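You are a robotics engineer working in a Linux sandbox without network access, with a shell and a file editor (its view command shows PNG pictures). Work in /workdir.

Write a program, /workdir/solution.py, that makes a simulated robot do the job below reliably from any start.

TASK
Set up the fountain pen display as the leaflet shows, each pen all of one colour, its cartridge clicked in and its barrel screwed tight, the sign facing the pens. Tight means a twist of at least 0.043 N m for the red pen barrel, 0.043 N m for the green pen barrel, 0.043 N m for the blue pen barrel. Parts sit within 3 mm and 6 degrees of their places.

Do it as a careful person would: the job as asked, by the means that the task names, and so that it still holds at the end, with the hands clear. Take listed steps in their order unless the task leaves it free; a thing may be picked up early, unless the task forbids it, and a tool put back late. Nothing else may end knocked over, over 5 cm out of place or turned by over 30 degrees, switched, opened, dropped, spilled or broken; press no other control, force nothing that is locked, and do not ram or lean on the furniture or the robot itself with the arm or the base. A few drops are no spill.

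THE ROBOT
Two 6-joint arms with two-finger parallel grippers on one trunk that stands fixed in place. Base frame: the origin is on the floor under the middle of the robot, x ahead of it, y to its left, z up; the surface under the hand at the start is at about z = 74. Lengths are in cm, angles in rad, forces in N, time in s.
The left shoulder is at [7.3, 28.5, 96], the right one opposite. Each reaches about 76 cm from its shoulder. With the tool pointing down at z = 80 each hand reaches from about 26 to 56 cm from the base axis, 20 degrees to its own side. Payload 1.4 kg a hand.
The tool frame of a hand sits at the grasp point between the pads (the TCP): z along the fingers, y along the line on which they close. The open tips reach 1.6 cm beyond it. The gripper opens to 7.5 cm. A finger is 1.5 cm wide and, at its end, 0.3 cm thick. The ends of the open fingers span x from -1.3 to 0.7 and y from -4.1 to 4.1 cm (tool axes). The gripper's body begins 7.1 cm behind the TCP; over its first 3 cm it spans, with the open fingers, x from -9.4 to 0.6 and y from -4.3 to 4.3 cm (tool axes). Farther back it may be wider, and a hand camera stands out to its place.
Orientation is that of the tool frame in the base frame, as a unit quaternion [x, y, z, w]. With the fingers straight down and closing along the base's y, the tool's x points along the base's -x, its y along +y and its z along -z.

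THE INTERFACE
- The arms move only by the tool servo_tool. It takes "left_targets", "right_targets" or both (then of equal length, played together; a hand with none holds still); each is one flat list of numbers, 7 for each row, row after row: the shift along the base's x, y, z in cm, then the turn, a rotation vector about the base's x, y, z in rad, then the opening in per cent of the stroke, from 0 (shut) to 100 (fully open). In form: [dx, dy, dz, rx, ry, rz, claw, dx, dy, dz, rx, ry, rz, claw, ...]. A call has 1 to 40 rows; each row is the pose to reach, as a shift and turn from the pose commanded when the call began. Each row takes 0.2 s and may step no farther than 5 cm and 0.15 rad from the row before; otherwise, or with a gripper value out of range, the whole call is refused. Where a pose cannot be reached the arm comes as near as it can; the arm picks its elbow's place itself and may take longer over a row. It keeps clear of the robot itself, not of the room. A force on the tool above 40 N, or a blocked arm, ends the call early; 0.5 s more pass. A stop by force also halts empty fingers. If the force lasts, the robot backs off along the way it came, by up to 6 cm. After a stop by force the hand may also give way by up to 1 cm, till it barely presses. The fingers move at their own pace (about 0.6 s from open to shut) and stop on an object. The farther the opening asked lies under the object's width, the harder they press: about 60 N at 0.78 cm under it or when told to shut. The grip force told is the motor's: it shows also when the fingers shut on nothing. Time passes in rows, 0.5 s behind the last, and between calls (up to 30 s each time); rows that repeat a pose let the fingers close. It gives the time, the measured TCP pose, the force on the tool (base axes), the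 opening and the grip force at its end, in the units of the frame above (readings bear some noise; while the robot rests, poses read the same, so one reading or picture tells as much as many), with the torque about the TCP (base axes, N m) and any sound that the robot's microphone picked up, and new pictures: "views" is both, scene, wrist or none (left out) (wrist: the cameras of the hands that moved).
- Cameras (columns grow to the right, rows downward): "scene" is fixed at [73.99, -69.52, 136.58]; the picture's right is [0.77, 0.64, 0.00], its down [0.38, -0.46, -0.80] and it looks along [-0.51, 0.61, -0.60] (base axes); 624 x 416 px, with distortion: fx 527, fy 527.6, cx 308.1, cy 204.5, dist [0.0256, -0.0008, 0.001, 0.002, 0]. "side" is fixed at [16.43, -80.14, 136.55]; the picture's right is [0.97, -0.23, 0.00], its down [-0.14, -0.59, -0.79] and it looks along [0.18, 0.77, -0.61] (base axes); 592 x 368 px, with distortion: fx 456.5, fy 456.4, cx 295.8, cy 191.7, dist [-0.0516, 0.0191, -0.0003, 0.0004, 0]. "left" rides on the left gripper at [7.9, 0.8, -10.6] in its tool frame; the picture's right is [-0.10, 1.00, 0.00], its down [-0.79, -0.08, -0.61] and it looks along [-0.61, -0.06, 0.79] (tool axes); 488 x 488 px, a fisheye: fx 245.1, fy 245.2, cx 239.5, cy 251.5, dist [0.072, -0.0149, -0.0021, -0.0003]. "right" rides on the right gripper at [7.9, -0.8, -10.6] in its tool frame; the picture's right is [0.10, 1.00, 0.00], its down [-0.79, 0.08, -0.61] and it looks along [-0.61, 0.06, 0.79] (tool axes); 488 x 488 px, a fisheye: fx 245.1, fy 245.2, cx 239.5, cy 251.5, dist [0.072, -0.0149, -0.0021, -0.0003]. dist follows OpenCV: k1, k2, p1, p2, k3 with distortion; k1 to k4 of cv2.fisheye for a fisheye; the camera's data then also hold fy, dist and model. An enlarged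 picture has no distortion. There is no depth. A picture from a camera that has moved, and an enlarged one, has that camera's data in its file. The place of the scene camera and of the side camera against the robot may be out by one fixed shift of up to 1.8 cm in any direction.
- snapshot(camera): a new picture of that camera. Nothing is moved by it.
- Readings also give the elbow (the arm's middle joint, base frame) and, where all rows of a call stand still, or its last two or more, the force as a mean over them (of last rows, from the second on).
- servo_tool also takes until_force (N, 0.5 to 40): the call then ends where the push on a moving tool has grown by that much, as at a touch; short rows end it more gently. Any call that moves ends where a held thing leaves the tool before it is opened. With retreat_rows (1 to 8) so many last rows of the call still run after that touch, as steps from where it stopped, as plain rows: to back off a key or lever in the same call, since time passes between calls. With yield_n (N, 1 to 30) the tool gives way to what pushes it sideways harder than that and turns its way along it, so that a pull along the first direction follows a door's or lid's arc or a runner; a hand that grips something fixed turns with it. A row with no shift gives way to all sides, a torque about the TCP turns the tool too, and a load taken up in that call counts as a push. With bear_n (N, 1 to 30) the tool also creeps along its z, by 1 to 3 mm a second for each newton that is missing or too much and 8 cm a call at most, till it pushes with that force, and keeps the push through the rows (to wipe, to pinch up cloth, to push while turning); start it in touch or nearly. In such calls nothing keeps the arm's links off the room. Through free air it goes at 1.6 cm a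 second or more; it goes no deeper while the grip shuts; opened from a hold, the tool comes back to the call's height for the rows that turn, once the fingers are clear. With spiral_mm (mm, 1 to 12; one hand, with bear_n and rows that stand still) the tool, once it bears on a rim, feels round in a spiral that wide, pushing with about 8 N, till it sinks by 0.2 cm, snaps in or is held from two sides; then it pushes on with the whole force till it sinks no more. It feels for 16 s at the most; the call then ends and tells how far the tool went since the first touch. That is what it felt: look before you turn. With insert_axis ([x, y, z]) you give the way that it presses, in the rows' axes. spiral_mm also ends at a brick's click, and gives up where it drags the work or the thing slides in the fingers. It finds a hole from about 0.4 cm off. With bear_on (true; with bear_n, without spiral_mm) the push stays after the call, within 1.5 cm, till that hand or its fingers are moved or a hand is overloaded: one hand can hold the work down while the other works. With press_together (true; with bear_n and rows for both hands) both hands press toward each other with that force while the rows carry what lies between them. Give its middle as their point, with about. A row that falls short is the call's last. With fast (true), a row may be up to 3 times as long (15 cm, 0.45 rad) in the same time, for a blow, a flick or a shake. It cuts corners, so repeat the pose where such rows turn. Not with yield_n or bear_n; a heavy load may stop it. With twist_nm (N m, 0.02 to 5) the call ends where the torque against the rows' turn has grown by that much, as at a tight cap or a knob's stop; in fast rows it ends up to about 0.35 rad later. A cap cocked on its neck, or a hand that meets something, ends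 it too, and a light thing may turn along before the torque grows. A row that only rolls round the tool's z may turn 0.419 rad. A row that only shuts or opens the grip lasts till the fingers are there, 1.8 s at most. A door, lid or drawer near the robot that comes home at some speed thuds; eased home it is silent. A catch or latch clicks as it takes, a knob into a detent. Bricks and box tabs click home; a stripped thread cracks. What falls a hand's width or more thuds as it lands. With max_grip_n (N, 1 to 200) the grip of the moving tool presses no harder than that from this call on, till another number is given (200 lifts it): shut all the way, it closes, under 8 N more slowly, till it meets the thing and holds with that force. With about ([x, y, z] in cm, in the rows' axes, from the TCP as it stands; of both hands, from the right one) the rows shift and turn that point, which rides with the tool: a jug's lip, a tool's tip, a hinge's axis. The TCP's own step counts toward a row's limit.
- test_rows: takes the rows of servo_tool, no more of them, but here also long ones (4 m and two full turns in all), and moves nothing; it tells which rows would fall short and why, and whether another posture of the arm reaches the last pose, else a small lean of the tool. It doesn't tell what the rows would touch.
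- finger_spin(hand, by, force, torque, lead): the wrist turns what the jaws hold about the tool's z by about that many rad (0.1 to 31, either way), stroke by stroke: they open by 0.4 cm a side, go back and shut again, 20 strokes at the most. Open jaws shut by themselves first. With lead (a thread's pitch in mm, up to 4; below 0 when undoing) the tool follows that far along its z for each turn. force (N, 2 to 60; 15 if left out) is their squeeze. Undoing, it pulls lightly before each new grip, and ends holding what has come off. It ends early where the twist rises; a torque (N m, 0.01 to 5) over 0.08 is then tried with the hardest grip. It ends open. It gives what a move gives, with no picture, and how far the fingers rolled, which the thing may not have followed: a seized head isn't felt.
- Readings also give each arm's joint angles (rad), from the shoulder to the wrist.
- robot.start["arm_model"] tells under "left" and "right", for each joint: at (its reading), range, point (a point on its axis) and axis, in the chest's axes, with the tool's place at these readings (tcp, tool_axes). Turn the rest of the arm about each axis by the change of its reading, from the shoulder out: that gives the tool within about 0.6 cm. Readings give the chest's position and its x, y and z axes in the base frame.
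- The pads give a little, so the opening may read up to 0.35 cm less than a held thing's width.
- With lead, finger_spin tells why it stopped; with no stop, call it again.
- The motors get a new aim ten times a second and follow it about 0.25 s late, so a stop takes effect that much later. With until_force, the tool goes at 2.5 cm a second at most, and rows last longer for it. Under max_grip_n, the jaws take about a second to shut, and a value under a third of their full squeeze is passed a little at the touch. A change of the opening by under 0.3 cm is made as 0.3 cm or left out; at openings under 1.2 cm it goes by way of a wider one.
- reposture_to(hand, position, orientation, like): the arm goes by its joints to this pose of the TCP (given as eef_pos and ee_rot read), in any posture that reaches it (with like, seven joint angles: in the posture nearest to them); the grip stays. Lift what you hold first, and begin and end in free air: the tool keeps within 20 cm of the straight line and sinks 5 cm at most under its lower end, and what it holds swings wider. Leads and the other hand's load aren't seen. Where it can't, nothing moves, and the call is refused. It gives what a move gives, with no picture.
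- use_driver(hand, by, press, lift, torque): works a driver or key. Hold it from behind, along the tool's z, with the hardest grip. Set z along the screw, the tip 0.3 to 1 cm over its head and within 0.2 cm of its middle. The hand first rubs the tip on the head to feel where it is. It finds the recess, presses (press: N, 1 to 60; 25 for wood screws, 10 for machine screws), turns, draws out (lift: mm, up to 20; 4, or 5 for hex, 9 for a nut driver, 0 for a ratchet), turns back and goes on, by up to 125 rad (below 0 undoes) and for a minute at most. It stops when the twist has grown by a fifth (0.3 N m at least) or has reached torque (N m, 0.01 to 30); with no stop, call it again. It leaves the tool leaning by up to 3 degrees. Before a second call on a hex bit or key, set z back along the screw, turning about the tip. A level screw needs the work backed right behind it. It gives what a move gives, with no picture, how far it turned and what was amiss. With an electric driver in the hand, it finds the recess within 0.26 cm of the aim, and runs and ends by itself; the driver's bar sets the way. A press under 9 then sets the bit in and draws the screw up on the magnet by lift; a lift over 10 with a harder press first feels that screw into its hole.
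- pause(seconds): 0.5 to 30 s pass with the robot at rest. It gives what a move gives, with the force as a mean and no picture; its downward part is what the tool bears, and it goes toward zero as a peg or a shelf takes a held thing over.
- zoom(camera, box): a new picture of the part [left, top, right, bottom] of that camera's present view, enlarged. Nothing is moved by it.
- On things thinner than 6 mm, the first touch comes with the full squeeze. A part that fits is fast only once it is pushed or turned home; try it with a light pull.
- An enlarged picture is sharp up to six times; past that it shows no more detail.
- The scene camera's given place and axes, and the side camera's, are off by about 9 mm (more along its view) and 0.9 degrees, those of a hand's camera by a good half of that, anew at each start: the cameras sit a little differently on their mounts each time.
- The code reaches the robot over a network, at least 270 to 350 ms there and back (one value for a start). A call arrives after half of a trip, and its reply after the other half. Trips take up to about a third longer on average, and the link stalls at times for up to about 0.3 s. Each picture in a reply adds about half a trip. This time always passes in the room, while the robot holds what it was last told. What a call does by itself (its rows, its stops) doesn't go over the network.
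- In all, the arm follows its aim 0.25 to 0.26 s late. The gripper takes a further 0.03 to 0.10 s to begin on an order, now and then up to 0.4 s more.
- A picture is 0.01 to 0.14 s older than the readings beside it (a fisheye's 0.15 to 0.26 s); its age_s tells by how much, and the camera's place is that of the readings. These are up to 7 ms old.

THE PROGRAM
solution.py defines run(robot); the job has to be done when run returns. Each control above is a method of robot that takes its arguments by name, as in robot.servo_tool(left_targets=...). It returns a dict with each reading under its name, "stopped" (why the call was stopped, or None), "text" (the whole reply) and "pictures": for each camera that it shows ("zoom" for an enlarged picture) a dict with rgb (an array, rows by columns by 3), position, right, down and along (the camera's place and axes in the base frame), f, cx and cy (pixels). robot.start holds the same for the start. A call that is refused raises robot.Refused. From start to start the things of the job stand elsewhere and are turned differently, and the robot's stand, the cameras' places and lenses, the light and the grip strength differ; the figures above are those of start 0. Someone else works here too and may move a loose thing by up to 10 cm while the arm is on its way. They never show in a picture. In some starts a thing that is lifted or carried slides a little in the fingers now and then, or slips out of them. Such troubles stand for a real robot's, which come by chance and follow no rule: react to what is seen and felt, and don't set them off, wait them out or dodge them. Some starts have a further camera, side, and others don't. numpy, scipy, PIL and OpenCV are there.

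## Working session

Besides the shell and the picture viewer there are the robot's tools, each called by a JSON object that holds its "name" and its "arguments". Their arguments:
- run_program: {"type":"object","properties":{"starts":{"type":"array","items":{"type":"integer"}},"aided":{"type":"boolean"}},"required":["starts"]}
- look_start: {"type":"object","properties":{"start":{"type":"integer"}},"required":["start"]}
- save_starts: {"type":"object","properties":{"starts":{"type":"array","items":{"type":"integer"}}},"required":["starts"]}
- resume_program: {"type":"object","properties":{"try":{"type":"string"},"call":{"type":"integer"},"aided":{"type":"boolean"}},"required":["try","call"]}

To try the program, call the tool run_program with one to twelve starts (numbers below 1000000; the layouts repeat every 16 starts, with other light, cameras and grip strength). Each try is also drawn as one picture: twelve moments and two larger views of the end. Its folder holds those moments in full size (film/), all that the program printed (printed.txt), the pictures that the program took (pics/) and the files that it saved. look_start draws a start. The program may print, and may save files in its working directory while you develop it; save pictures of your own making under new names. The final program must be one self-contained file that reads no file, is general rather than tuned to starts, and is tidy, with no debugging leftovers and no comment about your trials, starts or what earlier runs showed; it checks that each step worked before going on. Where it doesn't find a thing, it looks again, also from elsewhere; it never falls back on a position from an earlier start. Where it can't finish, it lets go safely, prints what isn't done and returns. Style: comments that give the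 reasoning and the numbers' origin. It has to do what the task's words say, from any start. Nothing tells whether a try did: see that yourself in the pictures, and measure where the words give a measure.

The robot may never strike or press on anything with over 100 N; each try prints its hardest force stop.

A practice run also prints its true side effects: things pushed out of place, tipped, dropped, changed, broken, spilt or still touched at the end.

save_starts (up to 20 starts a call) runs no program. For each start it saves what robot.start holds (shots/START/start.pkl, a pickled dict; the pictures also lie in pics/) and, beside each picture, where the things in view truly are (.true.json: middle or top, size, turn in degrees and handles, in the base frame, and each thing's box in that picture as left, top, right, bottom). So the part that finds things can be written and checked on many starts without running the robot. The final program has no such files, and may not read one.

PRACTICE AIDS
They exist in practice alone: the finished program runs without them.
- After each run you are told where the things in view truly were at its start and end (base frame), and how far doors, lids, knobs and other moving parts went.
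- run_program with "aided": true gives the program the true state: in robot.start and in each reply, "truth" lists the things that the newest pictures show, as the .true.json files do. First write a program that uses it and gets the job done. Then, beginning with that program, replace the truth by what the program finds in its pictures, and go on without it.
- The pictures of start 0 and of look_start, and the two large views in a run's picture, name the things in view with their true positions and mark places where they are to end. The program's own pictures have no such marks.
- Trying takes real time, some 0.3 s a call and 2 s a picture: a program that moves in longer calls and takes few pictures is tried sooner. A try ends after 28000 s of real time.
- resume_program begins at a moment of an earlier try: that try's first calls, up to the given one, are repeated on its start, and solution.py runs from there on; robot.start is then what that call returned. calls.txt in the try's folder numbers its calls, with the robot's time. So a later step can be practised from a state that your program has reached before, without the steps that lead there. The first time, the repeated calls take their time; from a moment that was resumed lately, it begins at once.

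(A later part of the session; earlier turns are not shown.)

{"name": "run_program", "arguments": {"starts": [114,119,124,126,118,116,129,130,135,140,142,134]}}

```text
start 114: the program ran to its end; ended at 1963 s after 961 calls; force stops 0; side effects: none; picture: runs/032_start114/film.png
truly, at the start (base frame, cm): wooden pen stand middle [58.4, 11.3, 76.0], turned 96.0 degrees; red nib unit middle [39.8, 36.9, 74.7], turned -75.0 degrees; green nib unit middle [55.5, 46.2, 74.7], turned 168.0 degrees; blue nib unit middle [41.8, 48.8, 74.7], turned 130.0 degrees; header sign middle [52.4, 40.4, 80.6], turned -85.0 degrees; square ink bottle middle [59.9, -16.3, 76.8], turned 174.0 degrees; red ink cartridge middle [41.8, -18.8, 76.9], turned -101.0 degrees; red pen barrel middle [48.6, -14.8, 80.2], turned -101.0 degrees; green ink cartridge middle [43.7, -8.6, 76.9], turned -101.0 degrees; green pen barrel middle [49.6, -9.7, 80.2], turned -101.0 degrees; blue ink cartridge middle [42.7, -13.7, 76.9], turned -101.0 degrees; blue pen barrel middle [47.7, -20.0, 80.2], turned -101.0 degrees; nib holder middle [48.7, 40.0, 75.9], turned -85.0 degrees; barrel holder middle [45.7, -14.3, 75.8], turned -101.0 degrees
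truly, at the end (base frame, cm): wooden pen stand middle [58.4, 11.3, 76.0], turned 96.0 degrees; red nib unit middle [61.3, 2.3, 77.8], turned -149.0 degrees; green nib unit middle [60.7, 8.1, 77.8], turned -26.0 degrees; blue nib unit middle [60.1, 13.9, 77.8], turned -88.0 degrees; header sign middle [55.1, 7.6, 80.5], turned 96.0 degrees; square ink bottle middle [58.8, 20.1, 79.6], turned -174.0 degrees; red ink cartridge middle [61.3, 2.3, 81.7], turned -58.0 degrees; red pen barrel middle [61.3, 2.3, 84.0], turned -111.0 degrees; green ink cartridge middle [60.7, 8.1, 81.7], turned -40.0 degrees; green pen barrel middle [60.7, 8.1, 84.0], turned -54.0 degrees; blue ink cartridge middle [60.1, 13.9, 81.7], turned -43.0 degrees; blue pen barrel middle [60.1, 13.9, 84.0], turned -40.0 degrees; nib holder middle [49.0, 37.1, 75.9], turned -85.0 degrees
Trouble: the blue barrel does not go into its place.
The display is set up.
calls 961 pics 452 t 1963 cpu 104

start 119: the program ran to its end; ended at 3360 s after 1753 calls; force stops 0; side effects: none; picture: runs/032_start119/film.png
truly, at the start (base frame, cm): wooden pen stand middle [56.1, 2.4, 76.0], turned -171.0 degrees; red nib unit middle [49.5, 30.7, 74.7], turned 94.0 degrees; green nib unit middle [49.7, -8.9, 74.7], turned -176.0 degrees; blue nib unit middle [54.2, 31.9, 74.7], turned 140.0 degrees; header sign middle [65.3, 24.0, 80.6], turned -83.0 degrees; square ink bottle middle [42.6, -19.7, 76.8], turned -27.0 degrees; red ink cartridge middle [49.0, -38.5, 76.9], turned -90.0 degrees; red pen barrel middle [55.0, -33.2, 80.2], turned -90.0 degrees; green ink cartridge middle [49.0, -28.1, 76.9], turned -90.0 degrees; green pen barrel middle [55.0, -28.0, 80.2], turned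 -90.0 degrees; blue ink cartridge middle [49.0, -33.3, 76.9], turned -90.0 degrees; blue pen barrel middle [55.0, -38.4, 80.2], turned -90.0 degrees; barrel holder middle [52.0, -33.2, 75.8], turned -90.0 degrees
truly, at the end (base frame, cm): wooden pen stand middle [56.2, 2.4, 76.0], turned -171.0 degrees; red nib unit middle [64.9, 5.8, 77.8], turned -51.0 degrees; green nib unit middle [59.2, 4.9, 77.8], turned 5.0 degrees; blue nib unit middle [53.5, 4.1, 77.8], turned -115.0 degrees; header sign middle [65.3, 24.0, 80.6], turned -83.0 degrees; square ink bottle middle [42.6, -19.7, 76.8], turned -27.0 degrees; red ink cartridge middle [64.9, 5.8, 81.7], turned -23.0 degrees; red pen barrel middle [64.9, 5.8, 84.0], turned -109.0 degrees; green pen barrel middle [59.2, 4.9, 84.0], turned 17.0 degrees; blue pen barrel middle [53.5, 4.1, 84.0], turned 3.0 degrees; nib holder middle [61.7, 23.5, 75.9], turned -83.0 degrees; fountain pen leaflet middle [80.7, -14.7, 87.3], turned -90.0 degrees; barrel holder middle [52.0, -33.2, 75.8], turned -89.0 degrees
Trouble: the green nib unit does not sit right.
Trouble: the right arm did not get there: stopped in row 2 (right hand): the arm was blocked; the commanded pose is now the measured one.
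Trouble: something is in the way of the right hand.
Trouble: the red barrel rests on the cartridge.
Trouble: the red barrel does not go into its place.
Trouble: the stand is not where it was.
Trouble: the red barrel is not where it was.
Trouble: the red barrel does not go into its place.
Trouble: the red barrel does not go into its place.
Trouble: the red barrel rests on the cartridge.
Trouble: the green barrel rests on the cartridge.
Trouble: the green barrel rests on the cartridge.
Trouble: the blue barrel rests on the cartridge.
Trouble: the red barrel rests on the cartridge.
Trouble: the red barrel does not go into its place.
Trouble: the red barrel does not go into its place.
EXC Exception('too many calls')
calls 1753 pics 821 t 3358 cpu 173

start 124: the program ran to its end; ended at 1735 s after 819 calls; force stops 0; side effects: none; picture: runs/032_start124/film.png
truly, at the start (base frame, cm): wooden pen stand middle [47.3, -7.5, 76.0], turned -83.0 degrees; red nib unit middle [64.7, -4.9, 74.7], turned -121.0 degrees; green nib unit middle [52.9, 17.9, 74.7], turned -3.0 degrees; blue nib unit middle [51.8, 35.3, 74.7], turned 30.0 degrees; header sign middle [48.0, 16.4, 80.6], turned -106.0 degrees; square ink bottle middle [59.0, -13.8, 76.8], turned -165.0 degrees; red ink cartridge middle [56.3, -40.8, 76.9], turned -79.0 degrees; red pen barrel middle [61.2, -34.6, 80.2], turned -79.0 degrees; green ink cartridge middle [54.3, -30.6, 76.9], turned -79.0 degrees; green pen barrel middle [60.2, -29.5, 80.2], turned -79.0 degrees; blue ink cartridge middle [55.3, -35.7, 76.9], turned -79.0 degrees; blue pen barrel middle [62.2, -39.7, 80.2], turned -79.0 degrees; nib holder middle [44.4, 17.4, 75.9], turned -106.0 degrees; barrel holder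 middle [58.3, -35.1, 75.8], turned -79.0 degrees
truly, at the end (base frame, cm): wooden pen stand middle [47.3, -7.5, 76.0], turned -83.0 degrees; red nib unit middle [44.1, 1.3, 77.8], turned 34.0 degrees; green nib unit middle [44.8, -4.4, 77.8], turned -87.0 degrees; blue nib unit middle [45.6, -10.2, 77.8], turned 94.0 degrees; header sign middle [50.5, -3.6, 80.6], turned -83.0 degrees; square ink bottle middle [47.2, -16.4, 79.6], turned -83.0 degrees; red ink cartridge middle [44.1, 1.3, 81.7], turned -46.0 degrees; red pen barrel middle [44.1, 1.3, 84.0], turned -59.0 degrees; green ink cartridge middle [44.8, -4.4, 81.7], turned -58.0 degrees; green pen barrel middle [44.8, -4.4, 84.0], turned -44.0 degrees; blue ink cartridge middle [45.6, -10.2, 81.7], turned -72.0 degrees; blue pen barrel middle [45.6, -10.2, 84.0], turned -26.0 degrees; nib holder middle [41.3, 18.2, 75.9], turned -105.0 degrees; barrel holder middle [58.2, -35.0, 75.8], turned -80.0 degrees
Trouble: the green nib unit is not where it was.
Trouble: the right arm cannot reach along its way.
The display is set up.
calls 819 pics 372 t 1735 cpu 99

start 126: the program ran to its end; ended at 1608 s after 818 calls; force stops 0; side effects: none; picture: runs/032_start126/film.png
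truly, at the start (base frame, cm): wooden pen stand middle [38.3, -12.2, 76.0], turned 78.0 degrees; red nib unit middle [41.8, 21.0, 74.7], turned -169.0 degrees; green nib unit middle [62.1, 30.9, 74.7], turned -138.0 degrees; blue nib unit middle [64.6, 25.8, 74.7], turned 24.0 degrees; header sign middle [57.6, 20.6, 80.6], turned -112.0 degrees; square ink bottle middle [63.4, -27.0, 76.8], turned 41.0 degrees; red ink cartridge middle [47.7, -45.1, 76.9], turned -99.0 degrees; red pen barrel middle [54.4, -40.9, 80.2], turned -99.0 degrees; green ink cartridge middle [49.4, -34.8, 76.9], turned -99.0 degrees; green pen barrel middle [55.3, -35.8, 80.2], turned -99.0 degrees; blue ink cartridge middle [48.5, -40.0, 76.9], turned -99.0 degrees; blue pen barrel middle [53.6, -46.1, 80.2], turned -99.0 degrees; barrel holder middle [51.5, -40.4, 75.8], turned -99.0 degrees; nib holder middle [54.2, 22.0, 75.9], turned -112.0 degrees
truly, at the end (base frame, cm): wooden pen stand middle [38.3, -12.2, 76.0], turned 78.0 degrees; red nib unit middle [38.4, -21.6, 77.8], turned -165.0 degrees; green nib unit middle [39.6, -15.9, 77.8], turned 135.0 degrees; blue nib unit middle [40.8, -10.2, 77.8], turned 134.0 degrees; header sign middle [34.1, -14.8, 80.5], turned 78.0 degrees; square ink bottle middle [41.3, -3.8, 79.6], turned -11.0 degrees; red ink cartridge middle [38.4, -21.6, 81.7], turned -75.0 degrees; red pen barrel middle [38.4, -21.6, 84.0], turned -13.0 degrees; green ink cartridge middle [39.6, -15.9, 81.7], turned -74.0 degrees; green pen barrel middle [39.6, -15.9, 84.0], turned 0.0 degrees; blue ink cartridge middle [40.8, -10.2, 81.7], turned -64.0 degrees; blue pen barrel middle [40.8, -10.2, 84.0], turned 15.0 degrees; barrel holder middle [51.4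, -40.5, 75.8], turned -99.0 degrees
Trouble: the blue nib unit is not where it was.
Trouble: the green nib unit is not where it was.
The display is set up.
calls 818 pics 399 t 1608 cpu 99

start 118: the program ran to its end; ended at 1947 s after 981 calls; force stops 0; side effects: none; picture: runs/032_start118/film.png
truly, at the start (base frame, cm): wooden pen stand middle [54.3, -4.4, 76.0], turned 101.0 degrees; red nib unit middle [44.1, 15.7, 74.7], turned -155.0 degrees; green nib unit middle [48.0, 33.8, 74.7], turned 88.0 degrees; blue nib unit middle [54.3, 20.1, 74.7], turned -165.0 degrees; header sign middle [65.0, 21.9, 80.6], turned -72.0 degrees; square ink bottle middle [40.3, -17.0, 76.8], turned -165.0 degrees; red ink cartridge middle [43.1, -37.9, 76.9], turned -100.0 degrees; red pen barrel middle [49.8, -33.7, 80.2], turned -100.0 degrees; green ink cartridge middle [44.8, -27.6, 76.9], turned -100.0 degrees; green pen barrel middle [50.7, -28.6, 80.2], turned -100.0 degrees; blue ink cartridge middle [43.9, -32.7, 76.9], turned -100.0 degrees; blue pen barrel middle [49.0, -38.9, 80.2], turned -100.0 degrees; barrel holder middle [46.9, -33.2, 75.8], turned -100.0 degrees; nib holder middle [61.5, 20.8, 75.9], turned -72.0 degrees
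truly, at the end (base frame, cm): wooden pen stand middle [54.3, -4.4, 76.0], turned 101.0 degrees; red nib unit middle [58.0, -13.0, 77.8], turned 98.0 degrees; green nib unit middle [56.9, -7.3, 77.8], turned 38.0 degrees; blue nib unit middle [55.7, -1.7, 77.8], turned 39.0 degrees; header sign middle [51.3, -8.4, 80.6], turned 101.0 degrees; square ink bottle middle [53.7, 4.5, 79.6], turned -169.0 degrees; red pen barrel middle [58.0, -13.0, 84.0], turned 10.0 degrees; green ink cartridge middle [56.9, -7.3, 81.7], turned 10.0 degrees; green pen barrel middle [56.9, -7.3, 84.0], turned 9.0 degrees; blue pen barrel middle [55.7, -1.7, 84.0], turned -67.0 degrees; barrel holder middle [46.8, -33.2, 75.8], turned -100.0 degrees
Trouble: seen from near, the green nib unit needs another grip.
Trouble: the right arm did not get there: stopped in row 1 (right hand): the held thing left the tool; the commanded pose is now the measured one.
Trouble: the right hand does not get to where it aims.
Trouble: the right arm cannot reach along its way.
The display is set up.
calls 981 pics 467 t 1947 cpu 106

start 116: the program ran to its end; ended at 1610 s after 789 calls; force stops 0; side effects: none; picture: runs/032_start116/film.png
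truly, at the start (base frame, cm): wooden pen stand middle [53.5, -2.1, 76.0], turned 103.0 degrees; red nib unit middle [46.0, 15.9, 74.7], turned 162.0 degrees; green nib unit middle [40.2, -1.4, 74.7], turned 71.0 degrees; blue nib unit middle [59.0, 22.6, 74.7], turned 149.0 degrees; header sign middle [45.4, 27.5, 80.6], turned -93.0 degrees; square ink bottle middle [59.1, -20.0, 76.8], turned -41.0 degrees; red ink cartridge middle [41.4, -31.2, 76.9], turned -97.0 degrees; red pen barrel middle [48.0, -26.8, 80.2], turned -97.0 degrees; green ink cartridge middle [42.7, -20.9, 76.9], turned -97.0 degrees; green pen barrel middle [48.7, -21.6, 80.2], turned -97.0 degrees; blue ink cartridge middle [42.1, -26.0, 76.9], turned -97.0 degrees; blue pen barrel middle [47.4, -32.0, 80.2], turned -97.0 degrees; nib holder middle [41.7, 27.7, 75.9], turned -93.0 degrees; barrel holder middle [45.0, -26.4, 75.8], turned -97.0 degrees
truly, at the end (base frame, cm): wooden pen stand middle [53.5, -2.1, 76.0], turned 103.0 degrees; red nib unit middle [57.5, -10.6, 77.8], turned 102.0 degrees; green nib unit middle [56.2, -5.0, 77.8], turned -80.0 degrees; blue nib unit middle [54.9, 0.7, 77.8], turned 99.0 degrees; header sign middle [50.8, -6.2, 80.5], turned 103.0 degrees; square ink bottle middle [52.6, 6.8, 79.6], turned -77.0 degrees; red ink cartridge middle [57.5, -10.6, 81.7], turned -18.0 degrees; red pen barrel middle [57.5, -10.6, 84.0], turned -2.0 degrees; green ink cartridge middle [56.2, -5.0, 81.7], turned 8.0 degrees; green pen barrel middle [56.2, -5.0, 84.0], turned -6.0 degrees; blue pen barrel middle [54.9, 0.7, 84.0], turned -71.0 degrees; nib holder middle [41.7, 27.7, 75.9], turned -93.0 degrees; barrel holder middle [45.1, -26.4, 75.8], turned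 -97.0 degrees
Trouble: the left arm did not get there: stopped in row 32 (left hand): the held thing left the tool; the commanded pose is now the measured one.
Trouble: the blue barrel does not sit right.
The display is set up.
calls 789 pics 361 t 1610 cpu 85

start 129: the program ran to its end; ended at 1635 s after 802 calls; force stops 0; side effects: none; picture: runs/032_start129/film.png
truly, at the start (base frame, cm): wooden pen stand middle [48.4, -2.3, 76.0], turned -171.0 degrees; red nib unit middle [51.0, 33.9, 74.7], turned -141.0 degrees; green nib unit middle [41.9, 18.3, 74.7], turned -32.0 degrees; blue nib unit middle [63.5, 15.2, 74.7], turned -118.0 degrees; header sign middle [55.9, 19.5, 80.6], turned -86.0 degrees; square ink bottle middle [64.3, -37.7, 76.8], turned -3.0 degrees; red ink cartridge middle [42.2, -32.0, 76.9], turned -119.0 degrees; red pen barrel middle [49.9, -30.4, 80.2], turned -119.0 degrees; green ink cartridge middle [47.2, -22.9, 76.9], turned -119.0 degrees; green pen barrel middle [52.4, -25.8, 80.2], turned -119.0 degrees; blue ink cartridge middle [44.7, -27.5, 76.9], turned -119.0 degrees; blue pen barrel middle [47.4, -34.9, 80.2], turned -119.0 degrees; nib holder middle [52.3, 19.3, 75.9], turned -86.0 degrees; barrel holder middle [47.3, -28.9, 75.8], turned -119.0 degrees
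truly, at the end (base frame, cm): wooden pen stand middle [48.4, -2.3, 76.0], turned -171.0 degrees; red nib unit middle [57.2, 1.1, 77.8], turned -115.0 degrees; green nib unit middle [51.4, 0.2, 77.8], turned -55.0 degrees; blue nib unit middle [45.7, -0.7, 77.8], turned -109.0 degrees; header sign middle [52.4, -5.3, 80.5], turned -171.0 degrees; square ink bottle middle [39.5, -2.5, 79.6], turned 9.0 degrees; red pen barrel middle [57.2, 1.1, 84.0], turned -41.0 degrees; green pen barrel middle [51.4, 0.2, 84.0], turned -12.0 degrees; blue ink cartridge middle [44.6, -27.5, 76.9], turned -119.0 degrees; blue pen barrel middle [47.4, -34.9, 80.2], turned -119.0 degrees; barrel holder middle [47.2, -28.9, 75.8], turned -119.0 degrees
Trouble: the right hand shut to 1.42 cm on the blue nib unit.
Trouble: the right arm did not get there: stopped in row 5 (right hand): the held thing left the tool; the commanded pose is now the measured one.
Trouble: cannot find the blue nib unit.
Trouble: cannot find the blue nib unit.
Trouble: the blue nib unit is not where it was.
Trouble: cannot find the blue nib unit.
Not done: blue nib unit, blue cartridge, blue barrel.
calls 802 pics 382 t 1635 cpu 102

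start 130: the program ran to its end; ended at 2134 s after 1126 calls; force stops 0; side effects: none; picture: runs/032_start130/film.png
truly, at the start (base frame, cm): wooden pen stand middle [58.4, 11.3, 76.0], turned 96.0 degrees; red nib unit middle [39.8, 36.9, 74.7], turned -75.0 degrees; green nib unit middle [55.5, 46.2, 74.7], turned 168.0 degrees; blue nib unit middle [41.8, 48.8, 74.7], turned 130.0 degrees; header sign middle [52.4, 40.4, 80.6], turned -85.0 degrees; square ink bottle middle [59.9, -16.3, 76.8], turned 174.0 degrees; red ink cartridge middle [41.8, -18.8, 76.9], turned -101.0 degrees; red pen barrel middle [48.6, -14.8, 80.2], turned -101.0 degrees; green ink cartridge middle [43.7, -8.6, 76.9], turned -101.0 degrees; green pen barrel middle [49.6, -9.7, 80.2], turned -101.0 degrees; blue ink cartridge middle [42.7, -13.7, 76.9], turned -101.0 degrees; blue pen barrel middle [47.7, -20.0, 80.2], turned -101.0 degrees; nib holder middle [48.7, 40.0, 75.9], turned -85.0 degrees; barrel holder middle [45.7, -14.3, 75.8], turned -101.0 degrees
truly, at the end (base frame, cm): wooden pen stand middle [58.4, 11.3, 76.0], turned 96.0 degrees; red nib unit middle [61.3, 2.3, 77.8], turned -149.0 degrees; green nib unit middle [60.7, 8.1, 77.8], turned -29.0 degrees; blue nib unit middle [60.1, 13.9, 77.8], turned 32.0 degrees; header sign middle [55.1, 7.6, 80.5], turned 96.0 degrees; square ink bottle middle [58.7, 20.1, 79.6], turned 6.0 degrees; red ink cartridge middle [61.3, 2.3, 81.7], turned -61.0 degrees; red pen barrel middle [61.3, 2.3, 84.0], turned -105.0 degrees; green ink cartridge middle [60.7, 8.1, 81.7], turned -14.0 degrees; green pen barrel middle [60.7, 8.1, 84.0], turned -61.0 degrees; blue ink cartridge middle [60.1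, 13.9, 81.7], turned -44.0 degrees; blue pen barrel middle [60.1, 13.9, 84.0], turned -43.0 degrees; nib holder middle [49.1, 37.3, 75.9], turned -85.0 degrees
Trouble: the green nib unit is not where it was.
Trouble: the green cartridge does not go into its place.
Trouble: the blue barrel rests on the cartridge.
Trouble: the bottle does not go into its place.
The display is set up.
calls 1126 pics 557 t 2134 cpu 133

start 135: the program ran to its end; ended at 1786 s after 886 calls; force stops 0; side effects: none; picture: runs/032_start135/film.png
truly, at the start (base frame, cm): wooden pen stand middle [56.1, 2.4, 76.0], turned -171.0 degrees; red nib unit middle [49.5, 30.7, 74.7], turned 94.0 degrees; green nib unit middle [49.7, -8.9, 74.7], turned -176.0 degrees; blue nib unit middle [54.2, 31.9, 74.7], turned 140.0 degrees; header sign middle [65.3, 24.0, 80.6], turned -83.0 degrees; square ink bottle middle [42.6, -19.7, 76.8], turned -27.0 degrees; red ink cartridge middle [49.0, -38.5, 76.9], turned -90.0 degrees; red pen barrel middle [55.0, -33.2, 80.2], turned -90.0 degrees; green ink cartridge middle [49.0, -28.1, 76.9], turned -90.0 degrees; green pen barrel middle [55.0, -28.0, 80.2], turned -90.0 degrees; blue ink cartridge middle [49.0, -33.3, 76.9], turned -90.0 degrees; blue pen barrel middle [55.0, -38.4, 80.2], turned -90.0 degrees; barrel holder middle [52.0, -33.2, 75.8], turned -90.0 degrees; nib holder middle [61.7, 23.5, 75.9], turned -83.0 degrees
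truly, at the end (base frame, cm): wooden pen stand middle [56.1, 2.4, 76.0], turned -171.0 degrees; red nib unit middle [64.9, 5.8, 77.8], turned 65.0 degrees; green nib unit middle [59.2, 4.9, 77.8], turned 4.0 degrees; blue nib unit middle [53.5, 4.0, 77.8], turned -115.0 degrees; header sign middle [60.0, -0.6, 80.5], turned -171.0 degrees; square ink bottle middle [47.2, 2.3, 79.6], turned -82.0 degrees; red ink cartridge middle [64.9, 5.8, 81.7], turned -10.0 degrees; red pen barrel middle [64.9, 5.8, 84.0], turned -40.0 degrees; green ink cartridge middle [59.2, 4.9, 81.7], turned 18.0 degrees; green pen barrel middle [59.2, 4.9, 84.0], turned 18.0 degrees; blue ink cartridge middle [53.5, 4.0, 81.7], turned -12.0 degrees; blue pen barrel middle [53.5, 4.0, 84.0], turned 33.0 degrees; barrel holder middle [52.0, -33.1, 75.8], turned -88.0 degrees
Trouble: the right arm cannot reach along its way.
Trouble: the left arm cannot reach along its way.
The display is set up.
calls 886 pics 392 t 1786 cpu 101

start 140: the program ran to its end; ended at 1571 s after 769 calls; force stops 0; side effects: none; picture: runs/032_start140/film.png
truly, at the start (base frame, cm): wooden pen stand middle [47.3, -7.5, 76.0], turned -83.0 degrees; red nib unit middle [64.7, -4.9, 74.7], turned -121.0 degrees; green nib unit middle [52.9, 17.9, 74.7], turned -3.0 degrees; blue nib unit middle [51.8, 35.3, 74.7], turned 30.0 degrees; header sign middle [48.0, 16.4, 80.6], turned -106.0 degrees; square ink bottle middle [59.0, -13.8, 76.8], turned -165.0 degrees; red ink cartridge middle [56.3, -40.8, 76.9], turned -79.0 degrees; red pen barrel middle [61.2, -34.6, 80.2], turned -79.0 degrees; green ink cartridge middle [54.3, -30.6, 76.9], turned -79.0 degrees; green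 pen barrel middle [60.2, -29.5, 80.2], turned -79.0 degrees; blue ink cartridge middle [55.3, -35.7, 76.9], turned -79.0 degrees; blue pen barrel middle [62.2, -39.7, 80.2], turned -79.0 degrees; nib holder middle [44.4, 17.4, 75.9], turned -106.0 degrees; barrel holder middle [58.3, -35.1, 75.8], turned -79.0 degrees
truly, at the end (base frame, cm): wooden pen stand middle [47.3, -7.5, 76.0], turned -83.0 degrees; red nib unit middle [44.1, 1.3, 77.8], turned -27.0 degrees; green nib unit middle [44.8, -4.4, 77.8], turned -26.0 degrees; blue nib unit middle [45.6, -10.2, 77.8], turned 92.0 degrees; header sign middle [50.2, -3.7, 80.5], turned -83.0 degrees; square ink bottle middle [47.2, -16.4, 79.6], turned -83.0 degrees; red ink cartridge middle [44.1, 1.3, 81.7], turned -53.0 degrees; red pen barrel middle [44.1, 1.3, 84.0], turned 1.0 degrees; green ink cartridge middle [44.8, -4.4, 81.7], turned -58.0 degrees; green pen barrel middle [44.8, -4.4, 84.0], turned 2.0 degrees; blue ink cartridge middle [45.6, -10.2, 81.7], turned -76.0 degrees; blue pen barrel middle [45.6, -10.2, 84.0], turned -28.0 degrees; nib holder middle [41.3, 18.2, 75.9], turned -104.0 degrees
The display is set up.
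calls 769 pics 359 t 1571 cpu 89

start 142: the program ran to its end; ended at 1492 s after 721 calls; force stops 0; side effects: none; picture: runs/032_start142/film.png
truly, at the start (base frame, cm): wooden pen stand middle [38.3, -12.2, 76.0], turned 78.0 degrees; red nib unit middle [41.8, 21.0, 74.7], turned -169.0 degrees; green nib unit middle [62.1, 30.9, 74.7], turned -138.0 degrees; blue nib unit middle [64.6, 25.8, 74.7], turned 24.0 degrees; header sign middle [57.6, 20.6, 80.6], turned -112.0 degrees; square ink bottle middle [63.4, -27.0, 76.8], turned 41.0 degrees; red ink cartridge middle [47.7, -45.1, 76.9], turned -99.0 degrees; red pen barrel middle [54.4, -40.9, 80.2], turned -99.0 degrees; green ink cartridge middle [49.4, -34.8, 76.9], turned -99.0 degrees; green pen barrel middle [55.3, -35.8, 80.2], turned -99.0 degrees; blue ink cartridge middle [48.5, -40.0, 76.9], turned -99.0 degrees; blue pen barrel middle [53.6, -46.1, 80.2], turned -99.0 degrees; nib holder middle [54.2, 22.0, 75.9], turned -112.0 degrees; barrel holder middle [51.5, -40.4, 75.8], turned -99.0 degrees
truly, at the end (base frame, cm): wooden pen stand middle [38.3, -12.2, 76.0], turned 78.0 degrees; red nib unit middle [38.4, -21.6, 77.8], turned -164.0 degrees; green nib unit middle [39.6, -15.9, 77.8], turned -106.0 degrees; blue nib unit middle [40.8, -10.2, 77.8], turned 75.0 degrees; header sign middle [34.1, -14.8, 80.5], turned 78.0 degrees; square ink bottle middle [41.3, -3.8, 79.6], turned -12.0 degrees; red ink cartridge middle [38.4, -21.6, 81.7], turned -76.0 degrees; red pen barrel middle [38.4, -21.6, 84.0], turned -6.0 degrees; green ink cartridge middle [39.6, -15.9, 81.7], turned -79.0 degrees; green pen barrel middle [39.6, -15.9, 84.0], turned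 -5.0 degrees; blue ink cartridge middle [40.8, -10.2, 81.7], turned -61.0 degrees; blue pen barrel middle [40.8, -10.2, 84.0], turned 13.0 degrees; barrel holder middle [51.4, -40.5, 75.8], turned -99.0 degrees
The display is set up.
calls 721 pics 326 t 1492 cpu 83

start 134: the program ran to its end; ended at 2189 s after 1055 calls; force stops 0; side effects: none; picture: runs/032_start134/film.png
truly, at the start (base frame, cm): wooden pen stand middle [54.3, -4.4, 76.0], turned 101.0 degrees; red nib unit middle [44.1, 15.7, 74.7], turned -155.0 degrees; green nib unit middle [48.0, 33.8, 74.7], turned 88.0 degrees; blue nib unit middle [54.3, 20.1, 74.7], turned -165.0 degrees; header sign middle [65.0, 21.9, 80.6], turned -72.0 degrees; square ink bottle middle [40.3, -17.0, 76.8], turned -165.0 degrees; red ink cartridge middle [43.1, -37.9, 76.9], turned -100.0 degrees; red pen barrel middle [49.8, -33.7, 80.2], turned -100.0 degrees; green ink cartridge middle [44.8, -27.6, 76.9], turned -100.0 degrees; green pen barrel middle [50.7, -28.6, 80.2], turned -100.0 degrees; blue ink cartridge middle [43.9, -32.7, 76.9], turned -100.0 degrees; blue pen barrel middle [49.0, -38.9, 80.2], turned -100.0 degrees; barrel holder middle [46.9, -33.2, 75.8], turned -100.0 degrees; nib holder middle [61.5, 20.8, 75.9], turned -72.0 degrees
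truly, at the end (base frame, cm): wooden pen stand middle [54.3, -4.4, 76.0], turned 101.0 degrees; red nib unit middle [58.0, -13.0, 77.8], turned 37.0 degrees; green nib unit middle [56.9, -7.3, 77.8], turned 38.0 degrees; blue nib unit middle [55.7, -1.7, 77.8], turned -79.0 degrees; header sign middle [51.4, -8.5, 80.5], turned 101.0 degrees; square ink bottle middle [53.7, 4.4, 79.6], turned -169.0 degrees; red ink cartridge middle [58.0, -13.0, 81.7], turned -21.0 degrees; red pen barrel middle [58.0, -13.0, 84.0], turned 21.0 degrees; green ink cartridge middle [56.9, -7.3, 81.7], turned 3.0 degrees; green pen barrel middle [56.9, -7.3, 84.0], turned -24.0 degrees; blue ink cartridge middle [55.7, -1.7, 81.7], turned -3.0 degrees; blue pen barrel middle [55.7, -1.7, 84.0], turned -34.0 degrees; barrel holder middle [46.9, -33.2, 75.8], turned -100.0 degrees
Trouble: the left arm cannot reach along its way.
Trouble: the blue nib unit is not where it was.
Trouble: the right hand shut to 1.43 cm on the blue nib unit.
Trouble: the right hand does not get to where it aims.
Trouble: the green barrel rests on the cartridge.
Trouble: the left arm cannot reach along its way.
The display is set up.
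calls 1055 pics 507 t 2189 cpu 126
```

```bash
cd /workdir; grep -n "TROUBLE\|> pick \|> hand_over\|> lay_down\|!!\|CHECKPOINT" runs/032_start129/log.txt | cut -c1-220 | head -40
```

```text
105:  43   80  CHECKPOINT 0 43
109:  43   80     > pick left red nib unit grip(tilt -65 w 1.26 span 1.26 c 0.4) 2.76
125:  51  109     > hand_over left red nib unit {(<sol.Grip object at 0x7fd495be7650>, 3): np.float64(0.5181156395112978), (<sol.Grip object at 0x7fd495be7650>, 0): np.float64(0.43629514300740085), (<sol.Grip object at 0
252: 106  203  CHECKPOINT 1 106
256: 106  203     > pick left green nib unit grip(tilt 102 w 1.26 span 1.26 c 0.1) 2.76
288: 125  245     > hand_over left green nib unit {(<sol.Grip object at 0x7fd4946c0590>, 2): np.float64(5.28656436340933), (<sol.Grip object at 0x7fd495b9f5c0>, 2): np.float64(0.18367346938775508), (<sol.Grip object at 0
413: 175  320  CHECKPOINT 2 175
417: 175  320     > pick left blue nib unit grip(tilt -65 w 1.26 span 2.17 c 2.9) 3.67
429: 188  359     > hand_over left blue nib unit {(<sol.Grip object at 0x7fd4946c0590>, 2): np.float64(1.556979170234084), (<sol.Grip object at 0x7fd4946c0590>, 3): np.float64(0.7346938775510203), (<sol.Grip object at 0x
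459: 205  393   TROUBLE the right hand shut to 1.42 cm on the blue nib unit
478: 216  404     > hand_over left blue nib unit {(<sol.Grip object at 0x7fd4946c0590>, 2): np.float64(1.5669083072575074), (<sol.Grip object at 0x7fd4946c0590>, 3): np.float64(0.7346938775510203), (<sol.Grip object at 0
565: 255  481       !! servo_tool stopped in row 5 (right hand): the held thing left the tool; the commanded pose is now the measured one stopped in row 5 (right hand): the held thing left the tool; the commanded pose is
567: 255  481   TROUBLE the right arm did not get there: stopped in row 5 (right hand): the held thing left the tool; the commanded pose is now the measured one
625: 297  585   TROUBLE cannot find the blue nib unit
629: 300  591  CHECKPOINT 2 300
632: 300  591   TROUBLE cannot find the blue nib unit
658: 312  600     > pick left blue nib unit grip(tilt 20 w 1.11 span 1.11 c 0.0) 2.61
680: 321  621   TROUBLE the blue nib unit is not where it was
740: 364  749   TROUBLE cannot find the blue nib unit
744: 367  755  CHECKPOINT 2 367
748: 367  755     > pick right red cartridge grip(tilt 38 w 0.70 span 0.70 c 0.4) 2.20
850: 408  815      !! servo_tool None heard: snap
871: 414  821  CHECKPOINT 3 414
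875: 414  821     > pick right green cartridge grip(tilt 30 w 0.70 span 0.70 c 0.2) 2.20
1063: 481  917      !! servo_tool None heard: snap
1085: 487  923  CHECKPOINT 4 487
1087: 487  923  CHECKPOINT 4 487
1089: 487  923  CHECKPOINT 4 487
1093: 487  923     > pick right red barrel grip(tilt 45 w 1.55 span 1.55 c 0.7) 3.05
1257: 573 1158     !! servo_tool stopped in row 13 (left hand): the torque grew by the amount asked; the commanded pose is now the measured one 
1263: 577 1169     !! servo_tool stopped in row 8 (left hand): the torque grew by the amount asked; the commanded pose is now the measured one 
1286: 583 1176  CHECKPOINT 5 583
1290: 583 1176     > pick right green barrel grip(tilt 30 w 1.55 span 1.55 c 0.2) 3.05
1492: 679 1434     !! servo_tool stopped in row 7 (left hand): the torque grew by the amount asked; the commanded pose is now the measured one 
1498: 683 1443     !! servo_tool stopped in row 7 (left hand): the torque grew by the amount asked; the commanded pose is now the measured one 
1520: 689 1450  CHECKPOINT 6 689
1522: 689 1450  CHECKPOINT 6 689
1524: 689 1450  CHECKPOINT 6 689
1528: 689 1450     > pick left sign grip(tilt 59 w 0.40 span 0.40 c 1.6) 1.90
1570: 705 1479     > hand_over left sign {(<sol.Grip object at 0x7fd4922a4350>, 1): np.float64(0.8606859410430838), (<sol.Grip object at 0x7fd4922a43d0>, 1): np.float64(0.8606859410430838), (<sol.Grip object at 0x7fd4922
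```

```bash
cd /workdir && grep -n "TROUBLE\|> pick \|> hand_over\|> lay_down\|!!\|CHECKPOINT\|> set_in\|OFF\|> screw" runs/032_start119/log.txt | cut -c1-200 | head -120
```

```text
103:  43   78  CHECKPOINT 0 43
107:  43   78     > pick left red nib unit grip(tilt 102 w 1.26 span 1.26 c 0.1) 2.76
128:  53  112     > hand_over left red nib unit {(<sol.Grip object at 0x7f541a3eebe0>, 1): np.float64(2.1011188719692533), (<sol.Grip object at 0x7f541a3eebe0>, 2): np.float64(2.3254986334897993), (<s
166:  80  166    > set_in right red nib unit
285: 127  237      OFF red nib unit aside 0.02 height 0.01 + 0.00 lean 0.2
286: 127  237  CHECKPOINT 1 127
290: 127  237     > pick right green nib unit grip(tilt -90 w 1.26 span 1.26 c 0.0) 2.76
308: 137  265     > hand_over right green nib unit {(<sol.Grip object at 0x7f541a3fb650>, 3): np.float64(0.43183673469387757), (<sol.Grip object at 0x7f541a3fb650>, 0): np.float64(0.43183673469387757)
360: 164  318    > set_in left green nib unit
468: 206  377     OFF BAD green nib unit aside 0.52 height -0.47 + 0.00 lean 4.1
469: 206  377   TROUBLE the green nib unit does not sit right
539: 234  420      OFF green nib unit aside 0.00 height 0.00 + 0.00 lean 0.2
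540: 234  420  CHECKPOINT 2 234
544: 234  420     > pick left blue nib unit grip(tilt 90 w 1.11 span 1.11 c 0.5) 2.61
561: 242  444     > lay_down left
572: 250  466     > pick left blue nib unit grip(tilt -90 w 1.26 span 1.26 c 0.0) 2.76
590: 260  488     > hand_over left blue nib unit {(<sol.Grip object at 0x7f541a3b75c0>, 0): np.float64(3.0216762934639707), (<sol.Grip object at 0x7f541a3b75c0>, 1): np.float64(0.6966267701769461), (<
641: 285  539    > set_in right blue nib unit
727: 316  587      OFF blue nib unit aside 0.02 height -0.01 + 0.00 lean 0.4
728: 316  587  CHECKPOINT 3 316
732: 316  587     > pick right red cartridge grip(tilt 59 w 0.70 span 0.70 c 1.6) 2.20
747: 324  607    > set_in right red cartridge
840: 357  650      !! servo_tool stopped in row 2 (right hand): the arm was blocked; the commanded pose is now the measured one heard: snap
842: 357  650   TROUBLE the right arm did not get there: stopped in row 2 (right hand): the arm was blocked; the commanded pose is now the measured one
912: 387  698      OFF red cartridge aside 0.03 height -0.01 + -0.00 lean 0.4
913: 387  698  CHECKPOINT 4 387
917: 387  698     > pick right green cartridge grip(tilt 45 w 0.70 span 0.70 c 0.7) 2.20
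942: 402  732    > set_in right green cartridge
974: 412  748   TROUBLE something is in the way of the right hand
989: 419  753    > set_in right green cartridge
1083: 452  794      !! servo_tool None heard: snap
1087: 454  799      !! servo_tool None right hand out of reach, approached as far as the arm can: row 1 (row 1: the arm can't take that pose from this posture; short by 0.0 cm and 0.052 rad)
1104: 458  801      OFF green cartridge aside 0.01 height 0.00 + 0.00 lean 0.2
1105: 458  801  CHECKPOINT 5 458
1109: 458  801     > pick right blue cartridge grip(tilt 30 w 0.70 span 0.70 c 0.2) 2.20
1133: 472  830    > set_in right blue cartridge
1287: 522  898      !! servo_tool None heard: snap
1307: 528  905      OFF blue cartridge aside 0.01 height -0.01 + -0.00 lean 0.2
1308: 528  905  CHECKPOINT 6 528
1312: 528  905     > pick right red barrel grip(tilt 59 w 1.55 span 1.55 c 1.6) 3.05
1335: 542  934    > set_in right red barrel
1420: 564  963   TROUBLE the red barrel rests on the cartridge
1434: 571  968    > set_in right red barrel
1655: 633 1084   TROUBLE the red barrel does not go into its place
1670: 640 1091    > set_in right red barrel
1846: 696 1206   TROUBLE the stand is not where it was
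1851: 699 1211     > lay_down right
1947: 741 1299     > pick right red barrel grip(tilt -90 w 1.55 span 1.55 c 0.0) 3.05
1955: 745 1309   TROUBLE the red barrel is not where it was
2006: 770 1352     > pick right red barrel grip(tilt -90 w 1.55 span 1.55 c 0.0) 3.05
2021: 778 1369     > hand_over right red barrel {(<sol.Grip object at 0x7f5416bf2950>, 0): np.float64(3.4977994856685335), (<sol.Grip object at 0x7f5416bf2ad0>, 0): np.float64(1.1175510204081633), (<s
2065: 805 1430    > set_in left red barrel
2288: 868 1554   TROUBLE the red barrel does not go into its place
2303: 875 1561    > set_in left red barrel
2476: 925 1664   TROUBLE the red barrel does not go into its place
2490: 932 1671    > set_in left red barrel
2559: 950 1696   TROUBLE the red barrel rests on the cartridge
2563: 953 1700    > lay_down left
2579: 960 1717  CHECKPOINT 6 960
2583: 960 1717     > pick right green barrel grip(tilt 45 w 1.55 span 1.55 c 0.7) 3.05
2602: 971 1743    > set_in right green barrel
2657: 985 1765   TROUBLE the green barrel rests on the cartridge
2673: 992 1770    > set_in right green barrel
2762:1015 1799   TROUBLE the green barrel rests on the cartridge
2778:1022 1804    > set_in right green barrel
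2938:1067 1879      OFF green barrel aside 0.02 height -0.08 + 0.01 lean 0.2
2939:1067 1879    > screw green barrel
3002:1123 2073     !! servo_tool stopped in row 14 (left hand): the torque grew by the amount asked; the commanded pose is now the measured one 
3008:1127 2083     !! servo_tool stopped in row 8 (left hand): the torque grew by the amount asked; the commanded pose is now the measured one 
3029:1133 2090     OFF green barrel aside 0.02 height -0.37 + 0.00 lean 0.1
3031:1133 2090  CHECKPOINT 7 1133
3035:1133 2090     > pick right blue barrel grip(tilt 38 w 1.55 span 1.55 c 0.4) 3.05
3054:1144 2118    > set_in right blue barrel
3141:1166 2148   TROUBLE the blue barrel rests on the cartridge
3157:1173 2153    > set_in right blue barrel
3251:1200 2193      OFF blue barrel aside 0.03 height -0.08 + -0.01 lean 0.1
3252:1200 2193    > screw blue barrel
3311:1252 2379     !! servo_tool stopped in row 6 (left hand): the torque grew by the amount asked; the commanded pose is now the measured one 
3317:1256 2387     !! servo_tool stopped in row 5 (left hand): the torque grew by the amount asked; the commanded pose is now the measured one 
3337:1262 2394     OFF blue barrel aside 0.01 height -0.36 + -0.01 lean 0.1
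3339:1262 2394  CHECKPOINT 8 1262
3343:1262 2394     > pick left red barrel grip(tilt 59 w 1.55 span 1.55 c 1.6) 3.05
3362:1270 2416    > set_in left red barrel
3447:1292 2444   TROUBLE the red barrel rests on the cartridge
3461:1299 2449    > set_in left red barrel
3666:1357 2561   TROUBLE the red barrel does not go into its place
3680:1364 2568    > set_in left red barrel
3901:1426 2683   TROUBLE the red barrel does not go into its place
3906:1429 2690     > lay_down left
3991:1467 2780     > pick left red barrel grip(tilt 52 w 1.55 span 1.55 c 1.1) 3.05
4003:1475 2798    > set_in left red barrel
4144:1514 2856      OFF red barrel aside 0.02 height -0.06 + -0.00 lean 0.1
4145:1514 2856    > screw red barrel
4325:1687 3230     !! servo_tool stopped in row 3 (left hand): the torque grew by the amount asked; the commanded pose is now the measured one 
4335:1695 3246     !! servo_tool stopped in row 3 (left hand): the torque grew by the amount asked; the commanded pose is now the measured one 
4341:1699 3253     !! servo_tool stopped in row 3 (left hand): the torque grew by the amount asked; the commanded pose is now the measured one 
4351:1707 3269     !! servo_tool stopped in row 3 (left hand): the torque grew by the amount asked; the commanded pose is now the measured one 
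4361:1715 3285     !! servo_tool stopped in row 3 (left hand): the torque grew by the amount asked; the commanded pose is now the measured one 
4375:1727 3310     !! servo_tool stopped in row 3 (left hand): the torque grew by the amount asked; the commanded pose is now the measured one 
4385:1735 3327     !! servo_tool stopped in row 3 (left hand): the torque grew by the amount asked; the commanded pose is now the measured one 
4395:1743 3344     !! servo_tool stopped in row 4 (left hand): the torque grew by the amount asked; the commanded pose is now the measured one 
4401:1747 3351     !! servo_tool stopped in row 3 (left hand): the torque grew by the amount asked; the commanded pose is now the measured one 
4422:1753 3358     OFF red barrel aside 0.02 height -0.36 + -0.00 lean 0.1
4424:1753 3358  CHECKPOINT 9 1753
```

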